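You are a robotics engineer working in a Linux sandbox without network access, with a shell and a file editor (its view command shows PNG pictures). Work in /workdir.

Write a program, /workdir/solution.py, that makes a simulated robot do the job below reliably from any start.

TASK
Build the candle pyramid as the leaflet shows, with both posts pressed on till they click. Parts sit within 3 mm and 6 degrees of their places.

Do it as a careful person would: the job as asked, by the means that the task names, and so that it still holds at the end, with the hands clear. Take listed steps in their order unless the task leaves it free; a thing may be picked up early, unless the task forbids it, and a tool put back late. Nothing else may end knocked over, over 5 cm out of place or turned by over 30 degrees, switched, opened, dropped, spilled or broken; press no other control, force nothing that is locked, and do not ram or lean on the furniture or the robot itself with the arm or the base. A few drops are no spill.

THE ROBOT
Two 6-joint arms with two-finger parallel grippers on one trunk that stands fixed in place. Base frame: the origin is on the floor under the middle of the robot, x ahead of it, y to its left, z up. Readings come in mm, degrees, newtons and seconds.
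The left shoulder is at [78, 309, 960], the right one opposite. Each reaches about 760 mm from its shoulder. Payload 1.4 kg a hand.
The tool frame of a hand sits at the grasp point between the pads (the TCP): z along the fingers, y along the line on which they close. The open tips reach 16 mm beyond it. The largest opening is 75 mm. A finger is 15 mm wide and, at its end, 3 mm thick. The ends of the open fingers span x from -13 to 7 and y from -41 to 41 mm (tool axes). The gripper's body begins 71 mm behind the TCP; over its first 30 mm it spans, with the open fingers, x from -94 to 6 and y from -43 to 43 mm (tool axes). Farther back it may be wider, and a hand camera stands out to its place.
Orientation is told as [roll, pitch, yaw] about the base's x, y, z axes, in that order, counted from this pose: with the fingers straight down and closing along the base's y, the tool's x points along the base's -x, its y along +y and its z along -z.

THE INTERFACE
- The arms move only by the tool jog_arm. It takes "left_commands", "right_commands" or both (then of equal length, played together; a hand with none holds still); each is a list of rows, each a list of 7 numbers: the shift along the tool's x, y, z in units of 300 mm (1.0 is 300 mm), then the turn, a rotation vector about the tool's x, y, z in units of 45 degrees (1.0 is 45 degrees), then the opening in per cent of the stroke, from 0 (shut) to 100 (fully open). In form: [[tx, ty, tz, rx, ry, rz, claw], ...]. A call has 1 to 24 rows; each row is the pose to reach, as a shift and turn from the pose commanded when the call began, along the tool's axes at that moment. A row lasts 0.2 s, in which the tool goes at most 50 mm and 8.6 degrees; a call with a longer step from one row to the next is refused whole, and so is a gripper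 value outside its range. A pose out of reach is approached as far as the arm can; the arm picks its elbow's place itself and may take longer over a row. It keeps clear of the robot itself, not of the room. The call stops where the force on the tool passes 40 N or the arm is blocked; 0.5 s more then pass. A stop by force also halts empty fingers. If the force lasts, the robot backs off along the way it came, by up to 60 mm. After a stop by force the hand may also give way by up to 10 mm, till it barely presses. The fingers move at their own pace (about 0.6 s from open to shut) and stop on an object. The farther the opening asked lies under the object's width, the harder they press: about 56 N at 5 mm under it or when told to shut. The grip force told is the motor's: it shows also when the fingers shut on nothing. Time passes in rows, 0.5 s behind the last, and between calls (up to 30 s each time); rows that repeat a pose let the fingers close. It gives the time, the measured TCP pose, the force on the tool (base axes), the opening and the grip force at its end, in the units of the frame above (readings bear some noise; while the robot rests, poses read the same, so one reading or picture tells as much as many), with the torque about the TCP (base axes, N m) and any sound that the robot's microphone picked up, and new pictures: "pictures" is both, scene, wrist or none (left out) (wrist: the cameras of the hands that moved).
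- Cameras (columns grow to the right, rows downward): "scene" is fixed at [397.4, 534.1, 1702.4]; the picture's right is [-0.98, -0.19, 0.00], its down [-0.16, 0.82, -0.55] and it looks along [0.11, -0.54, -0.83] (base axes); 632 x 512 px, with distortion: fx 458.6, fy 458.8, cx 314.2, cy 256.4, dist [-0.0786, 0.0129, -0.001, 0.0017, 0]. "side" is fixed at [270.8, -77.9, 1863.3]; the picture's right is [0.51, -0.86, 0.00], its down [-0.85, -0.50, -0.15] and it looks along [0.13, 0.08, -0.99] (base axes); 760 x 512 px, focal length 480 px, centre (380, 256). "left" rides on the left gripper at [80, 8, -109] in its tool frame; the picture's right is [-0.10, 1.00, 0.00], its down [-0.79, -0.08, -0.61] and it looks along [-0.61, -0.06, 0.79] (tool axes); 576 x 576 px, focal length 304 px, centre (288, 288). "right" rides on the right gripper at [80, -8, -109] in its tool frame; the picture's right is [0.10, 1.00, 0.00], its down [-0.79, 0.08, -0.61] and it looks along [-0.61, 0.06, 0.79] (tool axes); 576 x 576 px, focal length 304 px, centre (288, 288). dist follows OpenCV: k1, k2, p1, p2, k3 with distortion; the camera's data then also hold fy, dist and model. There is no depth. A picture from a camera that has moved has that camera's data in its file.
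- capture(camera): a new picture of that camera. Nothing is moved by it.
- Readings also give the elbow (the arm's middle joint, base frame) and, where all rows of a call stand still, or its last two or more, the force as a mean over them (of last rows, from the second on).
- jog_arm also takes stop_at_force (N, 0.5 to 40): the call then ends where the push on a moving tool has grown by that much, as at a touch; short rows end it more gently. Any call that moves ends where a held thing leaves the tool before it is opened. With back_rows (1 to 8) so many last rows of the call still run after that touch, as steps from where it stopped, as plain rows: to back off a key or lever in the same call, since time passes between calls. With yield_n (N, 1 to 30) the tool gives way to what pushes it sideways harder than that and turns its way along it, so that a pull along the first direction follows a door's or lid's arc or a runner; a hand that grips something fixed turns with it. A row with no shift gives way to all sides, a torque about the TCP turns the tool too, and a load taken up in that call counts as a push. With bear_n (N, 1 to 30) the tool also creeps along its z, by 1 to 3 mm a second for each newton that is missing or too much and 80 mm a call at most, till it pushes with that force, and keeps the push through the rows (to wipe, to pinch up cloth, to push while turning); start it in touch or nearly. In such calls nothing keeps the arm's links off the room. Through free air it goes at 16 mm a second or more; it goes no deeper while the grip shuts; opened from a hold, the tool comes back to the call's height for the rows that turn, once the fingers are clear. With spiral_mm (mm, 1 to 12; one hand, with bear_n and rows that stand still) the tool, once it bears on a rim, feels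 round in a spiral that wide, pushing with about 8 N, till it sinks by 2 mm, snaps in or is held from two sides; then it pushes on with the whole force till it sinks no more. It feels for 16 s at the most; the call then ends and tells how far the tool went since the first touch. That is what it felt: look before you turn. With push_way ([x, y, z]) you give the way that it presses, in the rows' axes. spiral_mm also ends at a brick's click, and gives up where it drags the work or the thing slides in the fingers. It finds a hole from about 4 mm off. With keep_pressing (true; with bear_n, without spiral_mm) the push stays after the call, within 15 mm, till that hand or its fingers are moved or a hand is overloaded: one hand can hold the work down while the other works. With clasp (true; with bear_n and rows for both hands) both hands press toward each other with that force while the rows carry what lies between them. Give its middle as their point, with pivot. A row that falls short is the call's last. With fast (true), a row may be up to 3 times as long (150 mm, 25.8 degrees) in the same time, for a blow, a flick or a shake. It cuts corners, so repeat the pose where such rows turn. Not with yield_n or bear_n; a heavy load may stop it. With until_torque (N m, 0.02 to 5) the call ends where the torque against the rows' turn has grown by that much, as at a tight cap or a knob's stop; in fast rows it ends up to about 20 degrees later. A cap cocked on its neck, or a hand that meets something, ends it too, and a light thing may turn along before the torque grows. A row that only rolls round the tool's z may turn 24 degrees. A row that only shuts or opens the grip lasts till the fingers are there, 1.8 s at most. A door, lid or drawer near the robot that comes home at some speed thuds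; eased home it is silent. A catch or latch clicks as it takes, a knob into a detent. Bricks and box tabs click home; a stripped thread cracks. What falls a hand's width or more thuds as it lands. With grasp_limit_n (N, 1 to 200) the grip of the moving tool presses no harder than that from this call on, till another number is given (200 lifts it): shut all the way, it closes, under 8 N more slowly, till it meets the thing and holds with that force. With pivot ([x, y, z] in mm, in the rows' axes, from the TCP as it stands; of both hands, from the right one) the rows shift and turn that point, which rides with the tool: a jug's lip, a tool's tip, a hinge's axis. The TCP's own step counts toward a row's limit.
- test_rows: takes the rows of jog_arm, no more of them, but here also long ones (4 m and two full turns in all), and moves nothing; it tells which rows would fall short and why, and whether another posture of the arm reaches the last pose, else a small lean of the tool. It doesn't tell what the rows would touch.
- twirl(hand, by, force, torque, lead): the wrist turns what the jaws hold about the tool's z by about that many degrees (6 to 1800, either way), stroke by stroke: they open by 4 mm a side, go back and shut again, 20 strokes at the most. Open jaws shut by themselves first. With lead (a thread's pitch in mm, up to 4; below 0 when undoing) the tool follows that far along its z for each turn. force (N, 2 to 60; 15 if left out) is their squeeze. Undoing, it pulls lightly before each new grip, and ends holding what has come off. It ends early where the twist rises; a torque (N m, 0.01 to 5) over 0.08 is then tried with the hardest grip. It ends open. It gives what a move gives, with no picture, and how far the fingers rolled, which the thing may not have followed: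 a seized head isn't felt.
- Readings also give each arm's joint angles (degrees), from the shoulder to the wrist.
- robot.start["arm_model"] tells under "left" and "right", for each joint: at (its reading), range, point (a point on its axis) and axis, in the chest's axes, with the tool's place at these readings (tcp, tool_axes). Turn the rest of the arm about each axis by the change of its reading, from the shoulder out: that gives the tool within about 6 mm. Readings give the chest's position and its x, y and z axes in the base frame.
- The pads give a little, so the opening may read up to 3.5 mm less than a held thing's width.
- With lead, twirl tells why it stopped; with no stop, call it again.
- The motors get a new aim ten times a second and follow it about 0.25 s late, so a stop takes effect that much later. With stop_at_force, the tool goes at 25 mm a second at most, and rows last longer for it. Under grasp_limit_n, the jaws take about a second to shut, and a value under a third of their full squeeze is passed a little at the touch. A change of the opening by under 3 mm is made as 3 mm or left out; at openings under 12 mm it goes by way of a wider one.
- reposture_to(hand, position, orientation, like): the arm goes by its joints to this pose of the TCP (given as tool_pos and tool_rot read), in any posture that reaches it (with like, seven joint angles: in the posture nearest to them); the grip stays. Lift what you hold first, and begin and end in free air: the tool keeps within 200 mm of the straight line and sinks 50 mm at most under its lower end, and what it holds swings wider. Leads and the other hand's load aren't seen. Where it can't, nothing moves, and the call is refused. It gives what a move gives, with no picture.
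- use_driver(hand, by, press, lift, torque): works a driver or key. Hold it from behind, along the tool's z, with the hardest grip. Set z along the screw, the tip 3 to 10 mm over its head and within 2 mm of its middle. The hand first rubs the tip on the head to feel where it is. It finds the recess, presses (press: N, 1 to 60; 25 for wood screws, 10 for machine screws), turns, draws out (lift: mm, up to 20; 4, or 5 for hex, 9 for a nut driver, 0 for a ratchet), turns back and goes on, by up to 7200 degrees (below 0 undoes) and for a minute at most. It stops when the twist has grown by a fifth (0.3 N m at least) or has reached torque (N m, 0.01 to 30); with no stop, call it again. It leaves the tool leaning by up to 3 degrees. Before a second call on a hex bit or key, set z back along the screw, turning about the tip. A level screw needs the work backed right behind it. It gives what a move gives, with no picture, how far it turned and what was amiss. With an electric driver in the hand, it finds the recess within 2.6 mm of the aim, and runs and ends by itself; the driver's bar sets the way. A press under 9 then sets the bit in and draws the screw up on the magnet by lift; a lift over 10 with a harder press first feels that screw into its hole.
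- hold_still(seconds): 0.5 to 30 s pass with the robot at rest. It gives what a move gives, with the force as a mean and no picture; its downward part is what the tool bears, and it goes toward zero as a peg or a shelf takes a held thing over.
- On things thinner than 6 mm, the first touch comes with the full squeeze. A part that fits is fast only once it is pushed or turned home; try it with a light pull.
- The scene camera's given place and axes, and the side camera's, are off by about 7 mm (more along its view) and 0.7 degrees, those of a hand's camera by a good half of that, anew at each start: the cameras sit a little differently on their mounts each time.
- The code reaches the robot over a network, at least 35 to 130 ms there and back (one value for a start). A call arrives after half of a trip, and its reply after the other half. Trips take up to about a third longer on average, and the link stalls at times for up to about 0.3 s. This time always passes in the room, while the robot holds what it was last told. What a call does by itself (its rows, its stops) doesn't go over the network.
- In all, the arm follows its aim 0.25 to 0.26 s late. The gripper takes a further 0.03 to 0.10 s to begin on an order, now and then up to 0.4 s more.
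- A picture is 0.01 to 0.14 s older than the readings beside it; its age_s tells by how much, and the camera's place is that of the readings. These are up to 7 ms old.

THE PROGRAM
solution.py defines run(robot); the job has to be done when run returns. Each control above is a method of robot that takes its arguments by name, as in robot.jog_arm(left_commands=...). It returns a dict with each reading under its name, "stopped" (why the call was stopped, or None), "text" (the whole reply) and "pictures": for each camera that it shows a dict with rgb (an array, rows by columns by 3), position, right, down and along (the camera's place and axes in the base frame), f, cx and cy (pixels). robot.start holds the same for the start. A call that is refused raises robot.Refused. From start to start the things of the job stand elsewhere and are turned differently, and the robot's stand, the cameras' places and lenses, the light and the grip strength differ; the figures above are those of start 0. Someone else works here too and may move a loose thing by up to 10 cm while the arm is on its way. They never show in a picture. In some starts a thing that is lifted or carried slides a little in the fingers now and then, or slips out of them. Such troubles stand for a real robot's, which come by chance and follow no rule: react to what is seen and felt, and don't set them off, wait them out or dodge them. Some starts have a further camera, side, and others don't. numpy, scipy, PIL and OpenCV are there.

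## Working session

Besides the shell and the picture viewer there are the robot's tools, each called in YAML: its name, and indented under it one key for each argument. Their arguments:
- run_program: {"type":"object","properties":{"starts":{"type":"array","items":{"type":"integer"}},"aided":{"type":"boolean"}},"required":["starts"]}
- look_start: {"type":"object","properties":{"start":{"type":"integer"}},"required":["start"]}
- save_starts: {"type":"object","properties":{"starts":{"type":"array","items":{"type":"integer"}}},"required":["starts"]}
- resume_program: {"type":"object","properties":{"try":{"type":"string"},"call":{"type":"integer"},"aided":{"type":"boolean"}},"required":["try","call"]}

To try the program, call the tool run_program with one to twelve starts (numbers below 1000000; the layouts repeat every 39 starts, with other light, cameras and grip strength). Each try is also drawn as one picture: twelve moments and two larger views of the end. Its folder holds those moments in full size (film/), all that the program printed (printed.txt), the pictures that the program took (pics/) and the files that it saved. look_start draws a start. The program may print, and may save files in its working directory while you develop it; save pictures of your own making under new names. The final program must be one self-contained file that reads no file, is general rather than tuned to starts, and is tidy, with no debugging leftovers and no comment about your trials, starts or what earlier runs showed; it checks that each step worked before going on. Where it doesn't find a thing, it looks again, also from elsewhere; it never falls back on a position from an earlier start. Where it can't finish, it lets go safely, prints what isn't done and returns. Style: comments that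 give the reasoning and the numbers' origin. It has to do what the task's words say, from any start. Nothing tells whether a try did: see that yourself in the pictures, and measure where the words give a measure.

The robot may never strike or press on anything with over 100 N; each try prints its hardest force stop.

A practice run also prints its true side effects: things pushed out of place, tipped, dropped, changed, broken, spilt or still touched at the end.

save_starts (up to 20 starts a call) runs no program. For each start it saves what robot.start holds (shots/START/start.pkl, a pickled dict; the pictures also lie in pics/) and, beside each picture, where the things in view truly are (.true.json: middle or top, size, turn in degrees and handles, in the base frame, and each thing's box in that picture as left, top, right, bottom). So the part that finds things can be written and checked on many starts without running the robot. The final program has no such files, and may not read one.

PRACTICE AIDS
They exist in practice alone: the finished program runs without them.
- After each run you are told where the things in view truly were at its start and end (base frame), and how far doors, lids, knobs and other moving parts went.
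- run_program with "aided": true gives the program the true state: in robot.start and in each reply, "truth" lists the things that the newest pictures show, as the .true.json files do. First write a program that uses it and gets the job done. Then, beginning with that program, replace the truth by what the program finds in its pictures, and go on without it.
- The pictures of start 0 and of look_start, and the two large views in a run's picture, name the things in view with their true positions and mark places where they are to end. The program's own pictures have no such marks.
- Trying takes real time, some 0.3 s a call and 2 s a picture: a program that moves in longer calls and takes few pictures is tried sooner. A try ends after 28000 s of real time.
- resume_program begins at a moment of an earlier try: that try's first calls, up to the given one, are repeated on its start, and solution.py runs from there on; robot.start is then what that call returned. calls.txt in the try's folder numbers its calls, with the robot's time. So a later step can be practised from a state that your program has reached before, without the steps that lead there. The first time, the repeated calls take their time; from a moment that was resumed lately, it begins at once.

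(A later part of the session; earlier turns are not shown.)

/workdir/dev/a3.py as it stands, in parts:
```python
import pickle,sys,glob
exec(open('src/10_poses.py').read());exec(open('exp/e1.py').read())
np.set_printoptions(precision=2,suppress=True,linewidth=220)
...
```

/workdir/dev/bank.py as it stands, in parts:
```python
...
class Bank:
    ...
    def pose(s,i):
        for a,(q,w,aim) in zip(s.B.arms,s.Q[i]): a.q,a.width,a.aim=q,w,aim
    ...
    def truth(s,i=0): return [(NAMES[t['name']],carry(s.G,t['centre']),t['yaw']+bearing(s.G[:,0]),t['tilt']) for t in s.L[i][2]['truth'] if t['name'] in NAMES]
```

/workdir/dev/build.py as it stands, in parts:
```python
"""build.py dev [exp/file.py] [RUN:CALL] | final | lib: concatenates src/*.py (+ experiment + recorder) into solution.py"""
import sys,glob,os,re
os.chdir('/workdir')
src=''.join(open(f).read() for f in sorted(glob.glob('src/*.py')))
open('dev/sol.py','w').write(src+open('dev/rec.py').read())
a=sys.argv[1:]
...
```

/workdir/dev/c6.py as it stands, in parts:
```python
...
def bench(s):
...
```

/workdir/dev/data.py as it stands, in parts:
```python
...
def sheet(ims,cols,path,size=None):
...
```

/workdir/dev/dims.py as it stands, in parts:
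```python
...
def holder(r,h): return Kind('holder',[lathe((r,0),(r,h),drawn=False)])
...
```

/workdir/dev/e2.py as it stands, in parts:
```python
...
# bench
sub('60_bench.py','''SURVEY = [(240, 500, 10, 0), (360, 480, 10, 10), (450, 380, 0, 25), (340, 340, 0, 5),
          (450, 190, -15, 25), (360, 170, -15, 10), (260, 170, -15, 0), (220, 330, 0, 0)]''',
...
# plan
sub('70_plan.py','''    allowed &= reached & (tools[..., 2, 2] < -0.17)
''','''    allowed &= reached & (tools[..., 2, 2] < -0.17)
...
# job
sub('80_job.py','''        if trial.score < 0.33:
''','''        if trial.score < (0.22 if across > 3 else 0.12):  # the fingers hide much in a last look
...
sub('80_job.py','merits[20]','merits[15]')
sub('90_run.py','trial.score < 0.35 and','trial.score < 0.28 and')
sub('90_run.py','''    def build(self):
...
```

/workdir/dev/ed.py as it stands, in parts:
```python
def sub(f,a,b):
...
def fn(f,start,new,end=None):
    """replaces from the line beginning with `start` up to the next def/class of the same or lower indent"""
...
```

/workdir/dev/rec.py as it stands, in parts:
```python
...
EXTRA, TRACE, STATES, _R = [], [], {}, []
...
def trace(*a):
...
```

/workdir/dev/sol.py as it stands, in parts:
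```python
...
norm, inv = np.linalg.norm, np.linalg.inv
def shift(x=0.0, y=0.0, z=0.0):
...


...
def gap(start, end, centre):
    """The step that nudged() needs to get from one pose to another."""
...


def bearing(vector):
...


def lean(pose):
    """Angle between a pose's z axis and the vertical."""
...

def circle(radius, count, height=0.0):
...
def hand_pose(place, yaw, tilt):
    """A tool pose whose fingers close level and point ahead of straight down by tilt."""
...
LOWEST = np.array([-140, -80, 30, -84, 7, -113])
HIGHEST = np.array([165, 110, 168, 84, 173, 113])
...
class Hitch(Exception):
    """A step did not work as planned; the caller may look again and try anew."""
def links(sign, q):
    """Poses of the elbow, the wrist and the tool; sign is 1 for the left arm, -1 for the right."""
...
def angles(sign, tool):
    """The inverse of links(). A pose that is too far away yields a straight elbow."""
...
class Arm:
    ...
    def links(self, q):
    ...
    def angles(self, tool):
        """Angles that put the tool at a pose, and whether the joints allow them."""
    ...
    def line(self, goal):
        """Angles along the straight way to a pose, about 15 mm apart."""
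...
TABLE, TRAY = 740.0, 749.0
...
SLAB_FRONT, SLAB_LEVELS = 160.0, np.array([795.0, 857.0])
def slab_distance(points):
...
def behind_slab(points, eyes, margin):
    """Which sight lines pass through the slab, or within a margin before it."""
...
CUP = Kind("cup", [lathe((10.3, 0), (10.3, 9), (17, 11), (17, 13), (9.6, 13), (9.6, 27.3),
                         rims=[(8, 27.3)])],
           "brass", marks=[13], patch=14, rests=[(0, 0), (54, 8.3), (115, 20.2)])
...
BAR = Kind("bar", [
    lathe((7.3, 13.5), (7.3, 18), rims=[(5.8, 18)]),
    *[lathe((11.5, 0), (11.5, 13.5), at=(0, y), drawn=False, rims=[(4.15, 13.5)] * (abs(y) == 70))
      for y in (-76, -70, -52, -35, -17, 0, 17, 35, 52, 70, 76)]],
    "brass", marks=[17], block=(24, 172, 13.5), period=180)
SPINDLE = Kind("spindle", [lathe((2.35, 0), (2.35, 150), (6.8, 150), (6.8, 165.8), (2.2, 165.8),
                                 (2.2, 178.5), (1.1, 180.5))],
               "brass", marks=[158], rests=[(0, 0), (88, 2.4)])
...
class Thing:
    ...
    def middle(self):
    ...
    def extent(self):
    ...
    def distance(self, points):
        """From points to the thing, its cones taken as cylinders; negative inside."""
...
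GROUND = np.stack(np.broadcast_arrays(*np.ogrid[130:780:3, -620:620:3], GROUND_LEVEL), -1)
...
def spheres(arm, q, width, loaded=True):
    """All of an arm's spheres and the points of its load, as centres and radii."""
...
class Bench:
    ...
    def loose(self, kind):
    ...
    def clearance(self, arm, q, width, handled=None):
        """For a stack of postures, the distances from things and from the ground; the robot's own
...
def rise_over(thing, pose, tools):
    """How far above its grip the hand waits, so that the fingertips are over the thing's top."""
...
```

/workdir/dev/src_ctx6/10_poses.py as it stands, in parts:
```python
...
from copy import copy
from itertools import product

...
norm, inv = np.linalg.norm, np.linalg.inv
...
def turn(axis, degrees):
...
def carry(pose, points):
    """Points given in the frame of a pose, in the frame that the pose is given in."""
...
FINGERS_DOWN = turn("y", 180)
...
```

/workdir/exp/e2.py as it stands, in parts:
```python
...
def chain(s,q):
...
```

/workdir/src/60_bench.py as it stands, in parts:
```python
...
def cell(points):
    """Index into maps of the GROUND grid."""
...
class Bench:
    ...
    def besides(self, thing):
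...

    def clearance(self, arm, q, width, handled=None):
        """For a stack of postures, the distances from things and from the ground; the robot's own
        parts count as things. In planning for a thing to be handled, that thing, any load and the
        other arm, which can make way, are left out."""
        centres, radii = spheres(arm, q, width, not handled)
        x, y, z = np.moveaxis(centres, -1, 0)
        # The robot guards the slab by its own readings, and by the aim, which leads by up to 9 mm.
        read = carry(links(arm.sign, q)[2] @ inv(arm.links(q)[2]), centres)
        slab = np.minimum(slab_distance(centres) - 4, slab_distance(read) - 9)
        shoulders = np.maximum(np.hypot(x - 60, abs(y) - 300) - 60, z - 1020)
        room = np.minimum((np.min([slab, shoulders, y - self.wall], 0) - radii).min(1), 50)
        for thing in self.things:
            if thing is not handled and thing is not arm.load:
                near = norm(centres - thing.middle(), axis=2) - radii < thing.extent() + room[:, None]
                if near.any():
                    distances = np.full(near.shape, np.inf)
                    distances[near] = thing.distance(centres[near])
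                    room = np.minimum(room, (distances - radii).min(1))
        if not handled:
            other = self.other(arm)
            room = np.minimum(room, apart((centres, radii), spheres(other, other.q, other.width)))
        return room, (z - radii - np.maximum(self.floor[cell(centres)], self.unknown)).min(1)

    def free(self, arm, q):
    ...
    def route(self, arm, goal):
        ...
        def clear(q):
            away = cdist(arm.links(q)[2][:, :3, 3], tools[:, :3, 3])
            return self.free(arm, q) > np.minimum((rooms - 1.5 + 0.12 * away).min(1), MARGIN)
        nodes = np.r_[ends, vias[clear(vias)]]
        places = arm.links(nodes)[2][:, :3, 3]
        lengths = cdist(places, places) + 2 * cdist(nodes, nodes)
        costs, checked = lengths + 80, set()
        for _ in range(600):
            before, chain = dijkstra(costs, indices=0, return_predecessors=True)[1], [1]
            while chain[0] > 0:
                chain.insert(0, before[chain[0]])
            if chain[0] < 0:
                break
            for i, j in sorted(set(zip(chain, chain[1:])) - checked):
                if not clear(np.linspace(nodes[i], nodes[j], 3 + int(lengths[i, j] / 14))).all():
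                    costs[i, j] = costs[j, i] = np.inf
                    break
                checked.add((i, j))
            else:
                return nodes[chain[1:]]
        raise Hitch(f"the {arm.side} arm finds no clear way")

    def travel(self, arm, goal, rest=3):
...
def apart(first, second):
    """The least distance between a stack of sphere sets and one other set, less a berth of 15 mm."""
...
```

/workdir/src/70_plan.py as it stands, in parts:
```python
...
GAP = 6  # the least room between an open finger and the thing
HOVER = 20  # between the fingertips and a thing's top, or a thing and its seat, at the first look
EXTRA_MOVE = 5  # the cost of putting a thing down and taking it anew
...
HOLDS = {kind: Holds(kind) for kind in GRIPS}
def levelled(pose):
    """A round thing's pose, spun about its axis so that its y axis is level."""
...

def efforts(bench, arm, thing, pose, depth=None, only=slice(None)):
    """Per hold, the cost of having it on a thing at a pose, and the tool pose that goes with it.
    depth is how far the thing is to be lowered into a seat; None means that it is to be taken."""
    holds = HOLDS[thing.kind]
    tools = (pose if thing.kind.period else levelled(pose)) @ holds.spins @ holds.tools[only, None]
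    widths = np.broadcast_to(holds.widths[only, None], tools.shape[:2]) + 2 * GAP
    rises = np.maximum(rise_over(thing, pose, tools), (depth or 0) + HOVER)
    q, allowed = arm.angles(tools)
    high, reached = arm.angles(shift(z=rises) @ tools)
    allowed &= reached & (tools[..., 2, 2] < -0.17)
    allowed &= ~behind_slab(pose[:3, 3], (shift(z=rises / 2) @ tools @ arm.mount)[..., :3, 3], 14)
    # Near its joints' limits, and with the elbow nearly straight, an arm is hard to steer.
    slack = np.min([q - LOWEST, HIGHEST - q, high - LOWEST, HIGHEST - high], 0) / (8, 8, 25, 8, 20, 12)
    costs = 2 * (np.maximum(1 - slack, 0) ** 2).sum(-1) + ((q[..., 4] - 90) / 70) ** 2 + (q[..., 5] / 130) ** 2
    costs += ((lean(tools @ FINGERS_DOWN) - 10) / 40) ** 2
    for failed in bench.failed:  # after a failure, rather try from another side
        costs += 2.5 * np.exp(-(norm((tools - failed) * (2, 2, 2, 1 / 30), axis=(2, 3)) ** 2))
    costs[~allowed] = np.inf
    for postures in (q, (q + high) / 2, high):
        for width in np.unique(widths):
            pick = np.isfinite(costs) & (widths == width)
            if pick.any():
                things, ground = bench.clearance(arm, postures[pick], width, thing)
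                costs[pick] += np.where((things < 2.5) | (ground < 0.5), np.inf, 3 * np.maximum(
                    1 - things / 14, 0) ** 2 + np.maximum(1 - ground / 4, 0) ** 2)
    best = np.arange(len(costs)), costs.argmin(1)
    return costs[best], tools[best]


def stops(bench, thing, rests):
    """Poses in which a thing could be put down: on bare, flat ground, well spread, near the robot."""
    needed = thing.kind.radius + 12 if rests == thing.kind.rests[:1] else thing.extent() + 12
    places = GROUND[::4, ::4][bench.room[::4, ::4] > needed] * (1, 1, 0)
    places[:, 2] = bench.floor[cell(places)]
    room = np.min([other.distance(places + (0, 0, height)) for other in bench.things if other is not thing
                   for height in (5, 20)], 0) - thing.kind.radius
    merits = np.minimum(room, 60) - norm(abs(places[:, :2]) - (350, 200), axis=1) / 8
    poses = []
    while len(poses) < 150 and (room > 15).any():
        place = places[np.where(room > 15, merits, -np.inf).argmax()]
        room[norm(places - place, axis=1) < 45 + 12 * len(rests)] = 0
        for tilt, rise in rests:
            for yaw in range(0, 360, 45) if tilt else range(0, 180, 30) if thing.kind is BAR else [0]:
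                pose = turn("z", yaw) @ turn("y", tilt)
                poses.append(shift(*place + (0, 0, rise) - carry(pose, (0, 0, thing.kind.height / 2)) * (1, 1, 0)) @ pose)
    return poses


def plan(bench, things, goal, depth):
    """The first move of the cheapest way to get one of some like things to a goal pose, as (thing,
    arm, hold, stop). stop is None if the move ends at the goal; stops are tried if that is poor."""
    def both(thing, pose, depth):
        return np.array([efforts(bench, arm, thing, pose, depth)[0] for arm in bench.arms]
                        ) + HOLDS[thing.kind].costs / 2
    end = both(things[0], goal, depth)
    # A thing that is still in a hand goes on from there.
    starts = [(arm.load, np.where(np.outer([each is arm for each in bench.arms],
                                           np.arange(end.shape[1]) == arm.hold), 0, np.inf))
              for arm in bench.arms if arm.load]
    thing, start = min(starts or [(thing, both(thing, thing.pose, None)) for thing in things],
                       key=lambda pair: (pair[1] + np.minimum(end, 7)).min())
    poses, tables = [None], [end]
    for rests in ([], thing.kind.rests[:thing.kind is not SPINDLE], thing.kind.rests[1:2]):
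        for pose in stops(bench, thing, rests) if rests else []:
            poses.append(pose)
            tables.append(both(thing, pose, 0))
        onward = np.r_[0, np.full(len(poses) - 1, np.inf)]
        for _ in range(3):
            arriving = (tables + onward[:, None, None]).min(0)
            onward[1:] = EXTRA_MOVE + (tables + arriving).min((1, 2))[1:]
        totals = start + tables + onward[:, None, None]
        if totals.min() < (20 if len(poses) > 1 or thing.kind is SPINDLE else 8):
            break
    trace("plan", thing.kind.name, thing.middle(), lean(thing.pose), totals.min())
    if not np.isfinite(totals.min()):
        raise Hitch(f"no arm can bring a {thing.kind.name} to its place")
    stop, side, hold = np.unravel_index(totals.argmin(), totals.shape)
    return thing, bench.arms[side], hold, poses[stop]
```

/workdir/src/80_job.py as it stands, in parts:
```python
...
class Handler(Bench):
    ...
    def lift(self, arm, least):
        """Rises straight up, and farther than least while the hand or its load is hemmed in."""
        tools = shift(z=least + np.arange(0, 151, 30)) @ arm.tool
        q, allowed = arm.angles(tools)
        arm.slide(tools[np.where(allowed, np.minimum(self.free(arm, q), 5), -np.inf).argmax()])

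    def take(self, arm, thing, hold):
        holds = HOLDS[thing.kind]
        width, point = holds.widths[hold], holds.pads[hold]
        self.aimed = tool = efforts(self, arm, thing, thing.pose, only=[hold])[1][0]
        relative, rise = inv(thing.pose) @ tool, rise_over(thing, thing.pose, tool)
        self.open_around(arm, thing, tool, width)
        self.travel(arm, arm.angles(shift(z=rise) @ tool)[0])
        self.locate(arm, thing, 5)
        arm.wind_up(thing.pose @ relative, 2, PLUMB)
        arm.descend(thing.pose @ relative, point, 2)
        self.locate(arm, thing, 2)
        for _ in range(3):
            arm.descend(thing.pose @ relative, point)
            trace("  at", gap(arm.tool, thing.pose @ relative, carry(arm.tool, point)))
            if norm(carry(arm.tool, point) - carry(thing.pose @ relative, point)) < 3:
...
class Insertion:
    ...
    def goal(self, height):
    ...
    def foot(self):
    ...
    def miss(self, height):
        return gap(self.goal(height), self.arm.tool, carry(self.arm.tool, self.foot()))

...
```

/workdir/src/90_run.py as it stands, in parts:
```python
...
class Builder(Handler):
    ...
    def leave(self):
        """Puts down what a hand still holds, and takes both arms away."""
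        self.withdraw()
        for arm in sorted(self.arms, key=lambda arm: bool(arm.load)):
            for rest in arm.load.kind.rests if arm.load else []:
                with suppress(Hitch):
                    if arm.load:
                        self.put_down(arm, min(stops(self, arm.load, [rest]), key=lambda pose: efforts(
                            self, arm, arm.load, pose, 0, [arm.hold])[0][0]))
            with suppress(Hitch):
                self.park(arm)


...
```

View /workdir/v/x.png

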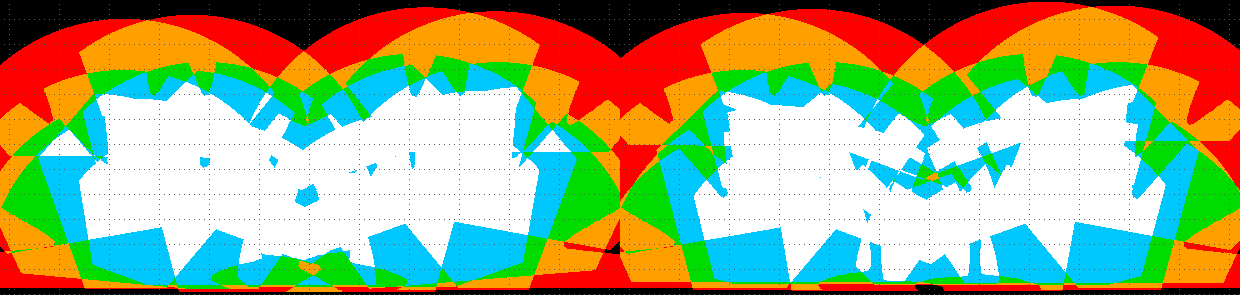

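```bash
cd /workdir/dev && cat > h7.py <<'E'
from bank import *
for st in (81,84,97,110,116):
    K=Bank(f'027_start{st}')
    for k,m,yaw,tilt in K.truth():
        if tilt>5 or k in(BAR,):
            t=min([t for t in K.B.things if t.kind is k],key=lambda t:norm(t.middle()-m));print(st,k.name,tilt,round(yaw),'fit',round(lean(t.pose)),round(bearing(t.pose[:,2])),round(bearing(t.pose[:,0])),t.middle()-m)
E
python h7.py; sed -n 1,40p c6.py
```

```text
81 cup 54 -129 fit 1 -118 0 [46.  82.9 -4.6]
81 singer 66 10 fit 0 120 0 [-90.3  59.7  16.7]
81 bar 0 -90 fit 1 -179 0 [-1.  -0.7  0.7]
84 cup 115 17 fit 114 -88 76 [0.9 0.8 1.5]
84 cup 54 108 fit 55 176 -179 [ 0.6 -0.8  0.3]
84 singer 90 -166 fit 90 103 100 [ 2.4  0.2 -1.1]
84 bar 0 -93 fit 2 167 176 [ 0.1 -1.   0.3]
97 cup 54 95 fit 0 -120 0 [ 57.4 106.4   6. ]
97 cup 54 66 fit 54 -95 -101 [-1.9  0.2  0.2]
97 singer 90 175 fit 90 -93 112 [ 0.2 -0.1 -1.5]
97 bar 0 -89 fit 0 -131 2 [-0.7 -0.2  0.6]
110 cup 54 102 fit 54 83 103 [3.4 0.7 1.1]
110 singer 90 -152 fit 90 118 120 [-1.3  0.8  1. ]
110 bar 0 -105 fit 1 -122 164 [-3.4  0.1  0.6]
116 cup 116 -124 fit 116 175 2 [ 0.7  0.9 -0.6]
116 bar 0 -90 fit 2 -173 180 [-0.7 -0.9  0.1]
from ds import *
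import time,pickle
K={k.name:k for k in [*PARTS,BASE]}
def bench(s):
    arms,P,T,base,S=loadcal(s);B=Builder.__new__(Builder);B.arms=arms;B.base=base
    B.floor,B.room,th=pickle.load(open(f'floor_{s}.pkl','rb'))
    B.things=[base]+[Thing(K[n],p) for n,p in th[1:] if n in K]
    for a in arms: a.q=PARKED.copy();a.width=30
    return B
if __name__=='__main__':
    B=bench(39);print({k.name:len(h.tools) for k,h in HOLDS.items()})
    print(B.arms[0].tool.round(1),B.free(B.arms[0],PARKED[None]))
    for place in STEPS[0][2]:
        for t in B.loose(CUP):
            t0=time.time();c,a,h,st=plan(B,t,B.base.pose@shift(*place),8);print(place,t.middle().round(),round(c,1),a.side,h,None if st is None else st[:3,3].round(),round(time.time()-t0,1))
```

```bash
cd /workdir/dev && cat > h8.py <<'E'
from sim import *
B=bench(16);t=min(B.loose(CUP),key=lambda t:t.pose[0,3]);arm=B.arms[0]
for tilt in range(-20,-70,-8):
  for yaw in (-40,-20,0,20,40):
    tool=hand_pose(t.pose[:3,3]+(0,0,21),yaw,tilt)@shift(z=-10);r=rise_over(t,t.pose,tool);o=[]
    for h in (0,r/2,r):
        q,ok=arm.angles(shift(z=h)@tool);c,rad=spheres(arm,q[None],31);d=slab_distance(c)-rad
        o.append((bool(ok),round(d.min()),int(d.argmin()),np.round(B.clearance(arm,q[None],31,t)).ravel().tolist()))
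    print(tilt,yaw,q.round(),o,behind_slab(t.pose[:3,3],(shift(z=r/2)@tool@arm.mount)[:3,3],14))
E
python h8.py
```

```text
-20 -40 [  3.  10. 146.  40. 102. -36.] [(True, 8, 55, [-9.0, 11.0]), (True, 6, 47, [-3.0, 30.0]), (True, 2, 35, [-7.0, 48.0])] True
-20 -20 [ -6.  14. 142.  43.  99. -24.] [(True, 16, 51, [-10.0, 7.0]), (True, 11, 43, [2.0, 26.0]), (True, 6, 35, [-3.0, 44.0])] True
-20 0 [-14.  16. 138.  45.  95. -13.] [(True, 24, 19, [-9.0, 4.0]), (True, 17, 11, [2.0, 22.0]), (True, 12, 3, [3.0, 41.0])] True
-20 20 [-23.  17. 137.  46.  91.  -3.] [(True, 16, 19, [7.0, 4.0]), (True, 11, 11, [2.0, 22.0]), (True, 6, 3, [-3.0, 41.0])] True
-20 40 [-32.  17. 137.  46.  87.   8.] [(True, 8, 23, [-1.0, 4.0]), (True, 6, 15, [-3.0, 22.0]), (True, 2, 3, [-7.0, 41.0])] True
-28 -40 [  6.  19. 141.  44. 105. -31.] [(True, 12, 55, [-11.0, 9.0]), (True, 8, 43, [-10.0, 27.0]), (True, 2, 35, [-7.0, 46.0])] False
-28 -20 [ -4.  22. 136.  48. 101. -21.] [(True, 20, 51, [-17.0, 6.0]), (True, 12, 43, [-14.0, 24.0]), (True, 6, 35, [-3.0, 43.0])] True
-28 0 [-13.  25. 132.  51.  96. -12.] [(True, 27, 15, [-13.0, 3.0]), (True, 18, 7, [-11.0, 22.0]), (True, 12, 3, [-1.0, 40.0])] True
-28 20 [-23.  26. 130.  52.  91.  -2.] [(True, 20, 19, [11.0, 3.0]), (True, 12, 11, [3.0, 22.0]), (True, 6, 3, [-3.0, 40.0])] True
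-28 40 [-32.  25. 131.  51.  86.   7.] [(True, 12, 23, [3.0, 3.0]), (True, 8, 11, [-1.0, 22.0]), (True, 2, 3, [-7.0, 40.0])] True
-36 -40 [  8.  27. 136.  48. 108. -26.] [(True, 16, 51, [-11.0, 6.0]), (True, 9, 43, [-11.0, 24.0]), (True, 2, 35, [-8.0, 43.0])] False
-36 -20 [ -2.  31. 130.  53. 103. -18.] [(True, 24, 51, [-23.0, 4.0]), (True, 14, 43, [-20.0, 23.0]), (True, 6, 35, [-16.0, 41.0])] False
-36 0 [-12.  33. 126.  57.  97. -10.] [(True, 29, 47, [-13.0, 3.0]), (True, 18, 7, [-13.0, 21.0]), (True, 11, 3, [-9.0, 40.0])] False
-36 20 [-22.  34. 124.  58.  91.  -2.] [(True, 24, 19, [15.0, 3.0]), (True, 14, 11, [5.0, 21.0]), (True, 6, 3, [-3.0, 40.0])] False
-36 40 [-33.  34. 125.  58.  86.   6.] [(True, 16, 19, [7.0, 3.0]), (True, 9, 11, [-0.0, 21.0]), (True, 2, 3, [-7.0, 40.0])] False
-44 -40 [ 10.  36. 131.  54. 110. -22.] [(True, 19, 51, [-12.0, -3.0]), (True, 10, 43, [-10.0, 16.0]), (True, 2, 35, [-10.0, 34.0])] False
-44 -20 [ -1.  39. 124.  59. 104. -15.] [(True, 26, 47, [-33.0, -3.0]), (True, 14, 39, [-26.0, 16.0]), (True, 6, 35, [-21.0, 34.0])] False
-44 0 [-12.  41. 120.  63.  98.  -8.] [(True, 31, 11, [-12.0, -3.0]), (True, 18, 3, [-12.0, 16.0]), (True, 11, 3, [-12.0, 34.0])] False
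-44 20 [-22.  42. 118.  64.  92.  -2.] [(True, 26, 15, [17.0, 2.0]), (True, 14, 7, [5.0, 21.0]), (True, 6, 3, [-3.0, 39.0])] False
-44 40 [-33.  42. 118.  64.  85.   5.] [(True, 19, 19, [10.0, 2.0]), (True, 10, 11, [1.0, 21.0]), (True, 2, 3, [-7.0, 39.0])] False
-52 -40 [ 12.  44. 125.  59. 112. -18.] [(True, 22, 51, [-32.0, -17.0]), (True, 11, 43, [-18.0, 1.0]), (True, 2, 35, [-10.0, 20.0])] False
-52 -20 [  0.  47. 118.  65. 106. -13.] [(True, 28, 43, [-35.0, -17.0]), (True, 14, 39, [-32.0, 1.0]), (True, 6, 35, [-26.0, 20.0])] False
-52 0 [-11.  49. 114.  69.  99.  -7.] [(True, 32, 11, [-16.0, -17.0]), (True, 18, 3, [-11.0, 1.0]), (True, 12, 3, [-11.0, 20.0])] False
-52 20 [-22.  50. 112.  71.  92.  -1.] [(True, 28, 11, [19.0, -8.0]), (True, 14, 7, [5.0, 10.0]), (True, 6, 3, [-3.0, 29.0])] False
-52 40 [-33.  49. 112.  70.  85.   4.] [(True, 22, 19, [13.0, -8.0]), (True, 11, 11, [2.0, 10.0]), (True, 2, 3, [-7.0, 29.0])] False
-60 -40 [ 13.  52. 120.  65. 114. -15.] [(True, 25, 47, [-34.0, -32.0]), (True, 11, 39, [-34.0, -13.0]), (True, 2, 35, [-21.0, 5.0])] False
-60 -20 [  1.  55. 113.  71. 107. -10.] [(True, 29, 43, [-31.0, -32.0]), (True, 14, 35, [-31.0, -13.0]), (True, 6, 35, [-31.0, 5.0])] False
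-60 0 [-11.  57. 108.  75.  99.  -5.] [(True, 32, 7, [-12.0, -32.0]), (True, 17, 3, [-17.0, -13.0]), (True, 12, 3, [-12.0, 5.0])] False
-60 20 [-22.  57. 106.  77.  92.  -1.] [(True, 29, 11, [20.0, -23.0]), (True, 14, 3, [5.0, -4.0]), (True, 6, 3, [-3.0, 14.0])] False
-60 40 [-34.  57. 106.  76.  84.   3.] [(True, 25, 15, [16.0, -23.0]), (True, 11, 7, [2.0, -4.0]), (True, 2, 3, [-7.0, 14.0])] False
-68 -40 [ 13.  60. 114.  71. 115. -11.] [(True, 27, 43, [-31.0, -45.0]), (True, 11, 39, [-31.0, -27.0]), (True, 3, 35, [-31.0, -8.0])] False
-68 -20 [  1.  62. 107.  77. 107.  -7.] [(True, 30, 39, [-29.0, -45.0]), (True, 13, 35, [-29.0, -27.0]), (True, 7, 35, [-29.0, -8.0])] False
-68 0 [-11.  64. 102.  81. 100.  -4.] [(True, 32, 3, [-15.0, -45.0]), (True, 17, 3, [-14.0, -27.0]), (True, 12, 3, [-18.0, -8.0])] False
-68 20 [-22.  65. 100.  83.  92.  -1.] [(True, 30, 7, [20.0, -36.0]), (True, 13, 3, [4.0, -18.0]), (True, 7, 3, [-2.0, 1.0])] False
-68 40 [-34.  65. 101.  82.  84.   2.] [(True, 27, 11, [18.0, -36.0]), (True, 11, 7, [2.0, -18.0]), (True, 3, 3, [-6.0, 1.0])] False
```

```bash
cd /workdir/dev && cat > e3.py <<'E'
from ed import *
fn('60_bench.py','    def clearance(','''    def clearance(self, arm, q, width, handled=None):
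        """For a stack of postures, the distances from things and from the ground; the robot's own
        parts count as things. In planning for a thing to be handled, that thing, any load and the
        other arm, which can make way, are left out."""
        centres, radii = spheres(arm, q, width, not handled)
        x, y, z = np.moveaxis(centres, -1, 0)
        # The robot guards the slab by its own readings, and by the aim, which leads by up to 9 mm.
        read = carry(links(arm.sign, q)[2] @ inv(arm.links(q)[2]), centres)
        slab = np.minimum(slab_distance(centres) - 4, slab_distance(read) - 9)
        shoulders = np.maximum(np.hypot(x - 60, abs(y) - 300) - 60, z - 1020)
        room = np.minimum((np.minimum(np.minimum(slab, shoulders), y - self.wall) - radii).min(1), 30)
        things = [thing for thing in self.things if thing is not handled and thing is not arm.load]
        for thing in things:
            reach = thing.extent() + room[:, None] + radii
            near = cdist([thing.middle()], centres.reshape(-1, 3)).reshape(reach.shape) < reach
            if near.any():
                postures, parts = near.nonzero()
                np.minimum.at(room, postures, thing.distance(centres[near]) - radii[parts])
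        if not handled:
            other = self.other(arm)
            room = np.minimum(room, apart((centres, radii), spheres(other, other.q, other.width)))
        return room, (z - radii - np.maximum(self.floor[cell(centres)], self.unknown)).min(1)
'''.replace('''        things = [thing for thing in self.things if thing is not handled and thing is not arm.load]
        for thing in things:
''','''        for thing in set(self.things) - {handled, arm.load}:
'''))
sub('70_plan.py','''def efforts(''','''def raised(tools, rise):
    """Tool poses lifted by rise. Near the slab they also back away, along the gap of the fingers."""
    way = np.cross(tools[..., :3, 1], (0, 0, 1))
    away = way[..., 0] * np.clip(SLAB_FRONT + 60 - tools[..., 0, 3], 0, 45)
    return shift(away * way[..., 0], away * way[..., 1], rise) @ tools


def efforts(''')
fn('70_plan.py','def efforts(','''def efforts(bench, arm, thing, pose, depth=None, only=slice(None)):
    """Per hold, the cost of having it on a thing at a pose, and the tool pose that goes with it.
    depth is how far the thing is to be lowered into a seat; None means that it is to be taken."""
    holds = HOLDS[thing.kind]
    tools = (pose if thing.kind.period else levelled(pose)) @ holds.spins @ holds.tools[only, None]
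    costs = np.full(tools.shape[:2], np.inf)
    tried = (tools[..., 2, 2] < -0.17) & ~behind_slab(
        pose[:3, 3], (shift(z=17) @ tools @ arm.mount)[..., :3, 3], 12)
    if tried.any():
        widths = np.broadcast_to(holds.widths[only, None], costs.shape)[tried] + 2 * GAP
        rises = np.maximum(rise_over(thing, pose, tools[tried]), (depth or 0) + HOVER)
        costs[tried] = pose_costs(bench, arm, thing, tools[tried], rises, widths)
    best = np.arange(len(costs)), costs.argmin(1)
    return costs[best], tools[best]
''')
sub('70_plan.py','''def efforts(''','''def pose_costs(bench, arm, thing, tools, rises, widths):
    """How awkward it is to come down to tool poses: 0 is ideal, and 5 is worth a detour."""
    q, allowed = arm.angles(tools)
    high, reached = arm.angles(raised(tools, rises))
    # Near its joints' limits, and with the elbow nearly straight, an arm is hard to steer.
    slack = np.min([q - LOWEST, HIGHEST - q, high - LOWEST, HIGHEST - high], 0) / (8, 8, 25, 8, 20, 12)
    costs = 2 * (np.maximum(1 - slack, 0) ** 2).sum(1) + ((q[:, 4] - 90) / 70) ** 2 + (q[:, 5] / 130) ** 2
    costs += ((lean(tools @ FINGERS_DOWN) - 10) / 40) ** 2
    for failed in bench.failed:  # after a failure, rather try from another side
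        costs += 2.5 * np.exp(-(norm((tools - failed) * (2, 2, 2, 1 / 30), axis=(1, 2)) ** 2))
    costs[~(allowed & reached)] = np.inf
    for postures in (q, high, (q + high) / 2):
        for width in np.unique(widths):
            pick = np.isfinite(costs) & (widths == width)
            if pick.any():
                things, ground = bench.clearance(arm, postures[pick], width, thing)
                costs[pick] += np.where((things < 2.5) | (ground < 0.5), np.inf, 3 * np.maximum(
                    1 - things / 14, 0) ** 2 + np.maximum(1 - ground / 4, 0) ** 2)
    return costs


def efforts(''')
fn('70_plan.py','def stops(','''def stops(bench, thing, rest, count):
    """Poses in which a thing could be put down in one of its rests, at so many places: on bare,
    flat ground, well spread, and best where there is much room and both arms reach."""
    tilt, rise = rest
    places = GROUND[::4, ::4][bench.room[::4, ::4] > (thing.extent() if tilt else thing.kind.radius) + 12]
    places[:, 2] = bench.floor[cell(places)]
    room = np.min([other.distance(places + (0, 0, height)) for other in bench.besides(thing)
                   for height in (5, 20)] + [places[:, 0] - SLAB_FRONT - 40], 0) - thing.kind.radius
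    merits = np.minimum(room, 60) - norm(abs(places[:, :2]) - (350, 200), axis=1) / 8
    for _ in range(count):
        if (room > 15).any():
            place = places[np.where(room > 15, merits, -np.inf).argmax()]
            room[norm(places - place, axis=1) < 60] = 0
            for yaw in range(0, 360, 45) if tilt else range(0, 180, 30) if thing.kind is BAR else [0]:
                pose = turn("z", yaw) @ turn("y", tilt)
                middle = carry(pose, (0, 0, thing.kind.height / 2))
                yield shift(*place + (-middle[0], -middle[1], rise)) @ pose
''')
fn('70_plan.py','def plan(','''def plan(bench, things, goal, depth):
    """The first move of the cheapest way to get one of some like things to a goal pose, as (thing,
    arm, hold, stop). stop is None if the move ends at the goal; stops are tried if that is poor."""
    def both(thing, pose, depth):
        return np.array([efforts(bench, arm, thing, pose, depth)[0] for arm in bench.arms]
                        ) + HOLDS[thing.kind].costs / 2
    kind, end = things[0].kind, both(things[0], goal, depth)
    # A thing that is still in a hand goes on from there.
    starts = [(arm.load, np.where(np.outer([each is arm for each in bench.arms],
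                                           np.arange(end.shape[1]) == arm.hold), 0, np.inf))
              for arm in bench.arms if arm.load]
    thing, start = min(starts or [(thing, both(thing, thing.pose, None)) for thing in things],
                       key=lambda pair: (pair[1] + np.minimum(end, 7)).min())
    # The spindle can't stand without its holder. The longer the search, the less is asked.
    further = chain(stops(bench, thing, kind.rests[0], 30 * (kind is not SPINDLE)),
                    *[stops(bench, thing, rest, 14) for rest in kind.rests[1:2]])
    poses, tables, totals = [None], [end], (start + end)[None]
    while np.isfinite(start.min() + end.min()) and totals.min() > 8 + len(poses) / 5:
        batch = list(islice(further, 8))
        if not batch:
            break
        poses += batch
        tables += [both(thing, pose, 0) for pose in batch]
        onward = np.r_[0, np.full(len(poses) - 1, np.inf)]
        for _ in range(3):
            arriving = (tables + onward[:, None, None]).min(0)
            onward[1:] = EXTRA_MOVE + (tables + arriving).min((1, 2))[1:]
        totals = start + tables + onward[:, None, None]
    trace("plan", thing.kind.name, thing.middle(), lean(thing.pose), totals.min())
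    if not np.isfinite(totals.min()):
        raise Hitch(f"no arm can bring a {kind.name} to its place")
    stop, side, hold = np.unravel_index(totals.argmin(), totals.shape)
    return thing, bench.arms[side], hold, poses[stop]
''')
sub('10_poses.py','import product','import chain, islice, product')
s=open('/workdir/src/60_bench.py').read()
a,b=s.index('            before, chain = dijkstra'),s.index('        raise Hitch(f"the {arm.side} arm finds no clear way")')
open('/workdir/src/60_bench.py','w').write(s[:a]+s[a:b].replace('chain','path')+s[b:])
sub('80_job.py','tools = shift(z=least + np.arange(0, 151, 30)) @ arm.tool','tools = raised(arm.tool, least + np.arange(0, 151, 30))')
sub('80_job.py','self.travel(arm, arm.angles(shift(z=rise) @ tool)[0])','self.travel(arm, arm.angles(raised(tool, rise))[0])')
sub('90_run.py','min(stops(self, arm.load, [rest]), key','min(stops(self, arm.load, rest, 12), key')
E
python e3.py; python build.py lib; time python sim.py 16
```

```text
16 FAIL [343. -25.] -91 |cup 1 1 1 2 |tur 0 |sin 0 0 3 |can 0 0 0 0 |pos 0(12)s9 0(8)s7 |bar 1(8) |spi 1(32) <the spindle does not go in> 1(32) <the spindle does not go in> 2(32) <the spindle does not go in> 4(32) <the spindle does not go in> 4(32) <the spindle does not go in> 6(32) <the spindle does not go in> calls 1015 cpu 25
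real	0m25.552s
user	0m21.631s
sys	0m3.726s
```

```bash
cd /workdir/dev && cat > h9.py <<'E'
from sim import *
B=go(int(sys.argv[1]));i=[i for i,l in enumerate(sol.TRACE) if sys.argv[2] in l][0];print('\n'.join(l for l in sol.TRACE[i:i+int(sys.argv[3])] if 'track' not in l))
E
python h9.py 16 "== spindle" 40
```

```text
16 FAIL [343. -25.] -91 |cup 1 1 1 2 |tur 0 |sin 0 0 3 |can 0 0 0 0 |pos 0(12)s9 0(8)s7 |bar 1(8) |spi 1(32) <the spindle does not go in> 1(32) <the spindle does not go in> 2(32) <the spindle does not go in> 4(32) <the spindle does not go in> 4(32) <the spindle does not go in> 6(32) <the spindle does not go in> calls 1015 cpu 25
507 == spindle
507 plan spindle [435.0 -384.0 839.2] 0.00 0.73
507   right tilt 32.00 
513   locate [0.0 0.0 0.0] 0.60
516   locate [0.0 0.0 0.0] 0.60
517   at [-0.1 -1.1 -0.2 -0.5 0.2 -0.3]
518   width 13.60 13.60
525   look [-18.6 -10.3 167.2 2.0 0.2 1.0]
529   look [-14.2 -5.0 156.6 1.1 0.4 1.1]
532   look [-6.7 -3.0 150.5 0.4 0.1 0.5]
533   mouth [-0.9 0.5 1.2 -0.2 -0.0 0.3]
534   sunk [-0.4 -0.3 -5.6 -0.9 0.6 0.2]
535   again [-1.8 -1.1 -21.8 -2.5 2.3 0.2]
536   relaxed [-1.4 -1.1 -22.5 -2.5 2.3 0.2]
541   look [-11.5 -6.8 155.4 0.8 0.4 0.6]
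544   look [-6.9 -2.5 149.9 0.4 0.2 0.6]
545   mouth [0.3 -0.6 1.2 -0.2 -0.1 0.0]
546   sunk [0.0 -0.7 -5.6 -0.9 0.6 0.1]
547   again [-1.0 -1.9 -21.8 -2.5 2.3 0.1]
548   relaxed [-1.2 -1.3 -22.5 -2.5 2.4 0.1]
553   look [-12.0 -6.4 155.4 0.9 0.4 0.7]
556   look [-6.6 -2.7 149.9 0.4 0.2 0.5]
557   mouth [-0.1 -0.3 1.2 -0.1 -0.0 0.1]
558   sunk [-0.1 -0.6 -5.6 -0.9 0.6 0.1]
559   again [-1.1 -1.8 -21.8 -2.5 2.3 0.1]
560   relaxed [-1.0 -1.5 -22.5 -2.5 2.4 0.1]
565   look [-12.0 -6.3 155.4 0.9 0.4 0.7]
568   look [-6.6 -2.7 149.9 0.4 0.2 0.5]
569   mouth [-0.1 -0.3 1.2 -0.1 -0.0 0.1]
570   sunk [-0.1 -0.6 -5.6 -0.9 0.6 0.1]
571   again [-1.1 -1.8 -21.8 -2.5 2.3 0.1]
```

```bash
cd /workdir/dev && python - <<'E'
from ed import *
sub('80_job.py','''        return gap(self.goal(height), self.arm.tool, carry(self.arm.tool, self.foot()))''','''        goal = self.goal(height)
        return gap(goal, self.arm.tool, carry(goal, self.foot()))''')
E
python build.py lib; (timeout 570 python sim.py $(seq 0 2 38) > s0.txt 2>&1 &  timeout 570 python sim.py $(seq 1 2 38) > s1.txt 2>&1; wait); cat s0.txt s1.txt | sort -n | cut -c1-330
```

```text
0 OK [576. -29.] 0 |cup 2 2 1 1 |tur 1 |sin 1 1 5 |can 1 <locate candle seen 49> 2 <locate candle seen 48> 0 1 |pos 2(48)s25 1(40)s20 |bar 4(40) |spi 3(60) |fan 3(52) <sits fan seen 0> calls 584 cpu 17
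1 OK [341.  52.] -91 |cup 1 1 1 8* 1 |tur 0 |sin 0 1 4 |can 0 0 0 0 |pos 0(24)s10 0(16)s8 |bar 1(16) |spi 1(36) |fan 0(16) calls 623 cpu 31
2 OK [391.  81.] 0 |cup 1 1 1 3 |tur 0 |sin 1 1 2 |can 0 0 0 0 |pos 1(36)s17 0(16)s9 |bar 2(24) |spi 2(44) |fan 0(16) <sits fan seen 0> calls 598 cpu 25
3 OK [437.  15.] -6 |cup 1 1 1 2 |tur 0 |sin 0 1 4 |can 0 0 0 0 |pos 1(32)s15 0(12)s9 |bar 2(24) |spi 2(44) |fan 1(28) <sits fan seen 0> calls 598 cpu 30
4 FAIL [460. -90.] 0 |cup 1 1 1 1 |tur 0 |sin 0 0 13* 13* 13* 13* 13* 13* calls 354 cpu 35
5 OK [489.  61.] 179 |cup 1 1 1 1 |tur 0 |sin 1 1 1 |can 0 1 <locate candle seen 49> 0 0 |pos 2(44)s23 1(36)s17 |bar 4(36) |spi 3(56) |fan 1(32) <sits candle seen 44> <sits fan seen 0> calls 583 cpu 19
6 FAIL [460. -40.] 0 |cup 1 2 2 inf <no arm can bring a cup to its place> inf <no arm can bring a cup to its place> inf <no arm can bring a cup to its place> inf <no arm can bring a cup to its place> inf <no arm can bring a cup to its place> inf <no arm can bring a cup to its place> calls 115 cpu 5
7 OK [516.  71.] 2 |cup 2 1 1 2 |tur 0 |sin 2 1 1 |can 1 0 0 0 |pos 1(36)s17 2(52)s28 |bar 4(44) |spi 3(60) |fan 1(32) <sits candle seen 48> <sits fan seen 0> calls 585 cpu 17
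8 OK [486.  57.] -83 |cup 1 1 1 1 |tur 0 |sin 1 0 2 |can 1 0 0 0 |pos 2(48)s25 2(48)s25 |bar 2(36) |spi 3(56) |fan 1(36) <sits fan seen 0> calls 584 cpu 19
9 OK [407.  -8.] 1 |cup 1 1 1 1 |tur 0 |sin 0 1 3 |can 0 0 0 0 |pos 0(8)s8 0(24)s10 |bar 1(16) |spi 1(40) |fan 1(24) <sits fan seen 0> calls 605 cpu 24
10 OK [423. -41.] -6 |cup 1 1 2 9* 3 |tur 0 |sin 0 0 2 |can 0 1 0 0 |pos 1(32)s14 1(32)s14 |bar 1(16) |spi 1(36) |fan 1(32) <sits candle seen 43> <sits fan seen 0> calls 612 cpu 29
11 OK [330.  58.] 173 |cup 1 1 1 1 |tur 0 |sin 0 1 1 |can 0 0 0 0 |pos 0(28)s12 0(16)s8 |bar 1(16) |spi 1(36) |fan 0(16) <sits fan seen 0> calls 599 cpu 20
12 OK [454.  53.] 0 |cup 1 1 1 1 |tur 0 |sin 1 0 10* 5 |can 0 0 0 0 |pos 1(40)s20 0(28)s12 |bar 3(36) |spi 2(48) |fan 1(24) <sits fan seen 0> calls 608 cpu 23
13 FAIL [374. -43.] -2 |cup 1 1 1 inf <no arm can bring a cup to its place> inf <no arm can bring a cup to its place> inf <no arm can bring a cup to its place> inf <no arm can bring a cup to its place> inf <no arm can bring a cup to its place> inf <no arm can bring a cup to its place> calls 116 cpu 71
14 OK [523.  21.] 87 |cup 1 1 1 1 |tur 0 |sin 1 1 9* 4 |can 1 1 0 0 |pos 2(48)s25 0(28)s12 |bar 4(44) |spi 3(56) |fan 1(40) <sits fan seen 0> calls 604 cpu 21
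15 OK [397.  71.] -92 |cup 1 1 1 9* 1 |tur 0 |sin 0 0 4 |can 0 0 0 0 |pos 1(32)s14 0(24)s9 |bar 2(28) |spi 2(44) |fan 0(20) <sits fan seen 0> calls 619 cpu 22
16 OK [343. -25.] -91 |cup 1 1 1 2 |tur 0 |sin 0 0 3 |can 0 0 0 0 |pos 0(12)s9 0(8)s7 |bar 1(8) |spi 1(32) |fan 0(20) calls 598 cpu 20
17 OK [431. 113.] 97 |cup 1 1 1 1 |tur 0 |sin 1 1 1 |can 0 0 0 0 |pos 1(36)s17 0(24)s10 |bar 2(32) |spi 3(52) |fan 0(20) <sits fan seen 0> calls 597 cpu 17
18 OK [589.  72.] 0 |cup 2 3 1 2 |tur 1 |sin 4 6 1 |can 2 <locate candle seen 43> 1 0 0 |pos 4(64)s34 2(48)s25 |bar 5(52) |spi 5(68) |fan 2(44) <sits fan seen 0> calls 586 cpu 18
19 OK [548. -44.] 1 |cup 2 2 1 8* 2 |tur 0 |sin 1 1 4 |can 1 <locate candle seen 49> 1 <locate candle seen 48> 1 0 |pos 1(40)s20 1(44)s23 |bar 3(36) |spi 3(52) |fan 2(48) <sits fan seen 0> calls 609 cpu 18
20 OK [476. -69.] 0 |cup 1 1 1 2 |tur 0 |sin 0 2 5 |can 1 0 0 0 |pos 0(28)s12 0(20)s9 |bar 2(28) |spi 2(40) |fan 2(40) <sits fan seen 0> calls 595 cpu 19
21 OK [457.  21.] -2 |cup 1 1 1 1 |tur 0 |sin 0 0 1 |can 0 1 0 0 |pos 1(36)s17 0(20)s10 |bar 2(28) |spi 2(48) |fan 1(28) <sits fan seen 0> calls 587 cpu 21
22 FAIL [510. -40.] 0 |cup 1 2 1 2 |tur 0 |sin 1 1 inf <no arm can bring a singer to its place> inf <no arm can bring a singer to its place> inf <no arm can bring a singer to its place> inf <no arm can bring a singer to its place> inf <no arm can bring a singer to its place> inf <no arm can bring a singer to its place> calls 257
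23 OK [517. 123.] -86 |cup 1 1 1 1 |tur 0 |sin 0 1 3 |can 1 0 0 0 |pos 3(56)s29 1(36)s17 |bar 4(40) |spi 4(64) |fan 1(28) <sits fan seen 7> calls 591 cpu 18
24 OK [560.   5.] -97 |cup 2 2 1 7* 1 |tur 1 |sin 2 10* 1 6 |can 1 1 0 1 |pos 2(52)s27 1(32)s15 |bar 4(44) |spi 3(60) |fan 2(48) <sits candle seen 49> <sits fan seen 0> calls 629 cpu 24
25 OK [386. 114.] -3 |cup 1 1 1 2 |tur 0 |sin 1 1 2 |can 0 0 0 0 |pos 1(32)s14 0(20)s10 |bar 1(16) |spi 2(48) |fan 0(16) <sits fan seen 0> calls 611 cpu 21
26 OK [473.   1.] -83 |cup 1 1 1 1 |tur 0 |sin 0 0 1 |can 1 0 0 0 |pos 1(40)s20 1(32)s14 |bar 2(24) |spi 2(48) |fan 1(32) <sits fan seen 0> calls 582 cpu 18
27 OK [379.  -9.] 1 |cup 1 1 1 1 |tur 0 |sin 0 2 4 |can 0 0 0 0 |pos 0(8)s8 0(20)s10 |bar 1(16) |spi 1(36) |fan 1(24) <sits fan seen 0> calls 605 cpu 21
28 OK [547.  59.] -6 |cup 1 2 1 1 |tur 0 |sin 2 1 2 |can 1 1 <locate candle seen 48> 0 0 |pos 3(56)s30 1(36)s18 |bar 4(44) |spi 4(64) |fan 1(40) <sits fan seen 0> calls 588 cpu 16
29 OK [424. 108.] -3 |cup 1 1 1 1 |tur 0 |sin 1 1 1 |can 0 0 0 0 |pos 1(36)s17 0(24)s10 |bar 2(24) |spi 2(52) |fan 0(20) <sits fan seen 0> calls 592 cpu 19
30 OK [365. -37.] 1 |cup 1 1 1 1 |tur 0 |sin 0 0 1 |can 0 0 0 0 |pos 0(8)s7 0(16)s9 |bar 1(12) |spi 1(32) |fan 1(24) <sits fan seen 0> calls 598 cpu 20
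31 OK [521.  10.] -1 |cup 1 1 1 2 |tur 0 |sin 2 1 1 |can 1 1 0 0 |pos 1(44)s23 1(32)s15 |bar 4(36) |spi 3(52) |fan 1(40) <sits fan seen 0> calls 581 cpu 16
32 OK [500. -36.] -95 |cup 1 1 1 1 |tur 0 |sin 0 0 5 |can 1 1 0 0 |pos 1(40)s20 0(20)s9 |bar 2(24) |spi 2(48) |fan 2(40) <sits fan seen 7> calls 594 cpu 16
33 OK [460. 110.] 0 |cup 1 1 1 1 |tur 0 |sin 0 1 1 |can 0 0 0 0 |pos 2(44)s22 0(28)s12 |bar 3(40) |spi 3(56) |fan 1(20) <sits fan seen 0> calls 597 cpu 18
34 OK [428.  19.] -1 |cup 1 1 1 1 |tur 0 |sin 0 0 1 |can 0 0 0 0 |pos 1(32)s14 0(12)s9 |bar 2(24) |spi 2(44) |fan 1(24) <sits fan seen 0> calls 589 cpu 18
35 OK [527.  60.] -10 |cup 1 2 1 1 |tur 0 |sin 2 3 1 |can 1 1 <locate candle seen 48> 0 0 |pos 2(52)s27 1(36)s18 |bar 4(48) |spi 3(60) |fan 1(36) <sits fan seen 0> calls 579 cpu 18
36 OK [441. 110.] 79 |cup 1 1 1 1 |tur 0 |sin 0 1 4 |can 0 0 0 0 |pos 1(40)s20 1(28)s12 |bar 1(28) |spi 3(56) |fan 0(20) <sits fan seen 0> calls 597 cpu 19
37 OK [608.  18.] -3 |cup 3 3 1 2 |tur 1 |sin 4 4 1 |can 2 <locate candle seen 43> 2 <locate candle seen 43> 0 1 <locate candle seen 49> |pos 3(60)s32 1(44)s23 |bar 5(52) |spi 4(68) <the spindle is not in its seat> 4(64) |fan 3(52) <sits fan seen 0> calls 635 cpu 15
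38 OK [482. -85.] 93 |cup 1 1 1 10* 1 |tur 0 |sin 0 0 0 |can 0 1 <locate candle seen 49> 1 0 |pos 1(32)s15 1(32)s14 |bar 1(16) |spi 1(40) |fan 2(44) <sits fan seen 0> calls 613 cpu 22
```

```bash
cd /workdir/dev && cat > h10.py <<'E'
from sim import *
from data import sheet
def top(B,t,size=380):
    im=np.full((size,size,3),200,np.uint8);c=t.middle()[:2];k=1.3;f=lambda p:(int(size/2-(p[1]-c[1])*k),int(size/2-(p[0]-c[0])*k))
    for p in GROUND[B.floor==TRAY]: cv2.circle(im,f(p),3,(150,180,210),-1)
    cv2.line(im,f((160,-900)),f((160,900)),(0,0,0),2)
    for o in B.things:
        for x,y,z0,z1,r0,s in o.kind.cones:
            for z in np.linspace(z0,z1,4): cv2.polylines(im,[np.int32([f(p) for p in carry(o.pose,circle(r0+s*(z-z0),16,z)+(x,y,0))])],True,(0,0,255) if o is t else (90,60,0))
    return im
if __name__=='__main__':
  ims=[]
  for n in map(int,sys.argv[1:]):
    B=go(n);l=[l for l in sol.TRACE if ' plan ' in l];print(*l[-6:-3],sep='\n');p=np.array(l[-1].split('[')[1].split(']')[0].split(),float);t=min(B.things,key=lambda t:norm(t.middle()-p));ims.append(top(B,t))
  sheet(ims,4,'../v/x.png')
E
python h10.py 4 6 13 22 | cut -c1-150
```

```text
4 FAIL [460. -90.] 0 |cup 1 1 1 1 |tur 0 |sin 0 0 13* 13* 13* 13* 13* 13* calls 354 cpu 31
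237 plan singer [385.0 -523.0 749.0] 90.00 13.00
260 plan singer [310.0 -188.5 747.2] 90.19 13.17
278 plan singer [309.7 -187.7 747.1] 89.82 13.17
6 FAIL [460. -40.] 0 |cup 1 2 2 inf <no arm can bring a cup to its place> inf <no arm can bring a cup to its place> inf <no arm can bring a cup to its
96 plan cup [523.0 72.0 755.0] 115.00 inf
99 plan cup [523.0 72.0 755.0] 115.00 inf
101 plan cup [523.0 72.0 755.0] 115.00 inf
13 FAIL [374. -43.] -2 |cup 1 1 1 inf <no arm can bring a cup to its place> inf <no arm can bring a cup to its place> inf <no arm can bring a cup to i
98 plan cup [233.0 369.0 755.0] 115.00 inf
100 plan cup [233.0 369.0 755.0] 115.00 inf
102 plan cup [233.0 369.0 755.0] 115.00 inf
22 FAIL [510. -40.] 0 |cup 1 2 1 2 |tur 0 |sin 1 1 inf <no arm can bring a singer to its place> inf <no arm can bring a singer to its place> inf <no a
237 plan singer [529.0 -157.0 762.0] 56.00 inf
240 plan singer [529.0 -157.0 762.0] 56.00 inf
242 plan singer [529.0 -157.0 762.0] 56.00 inf
```

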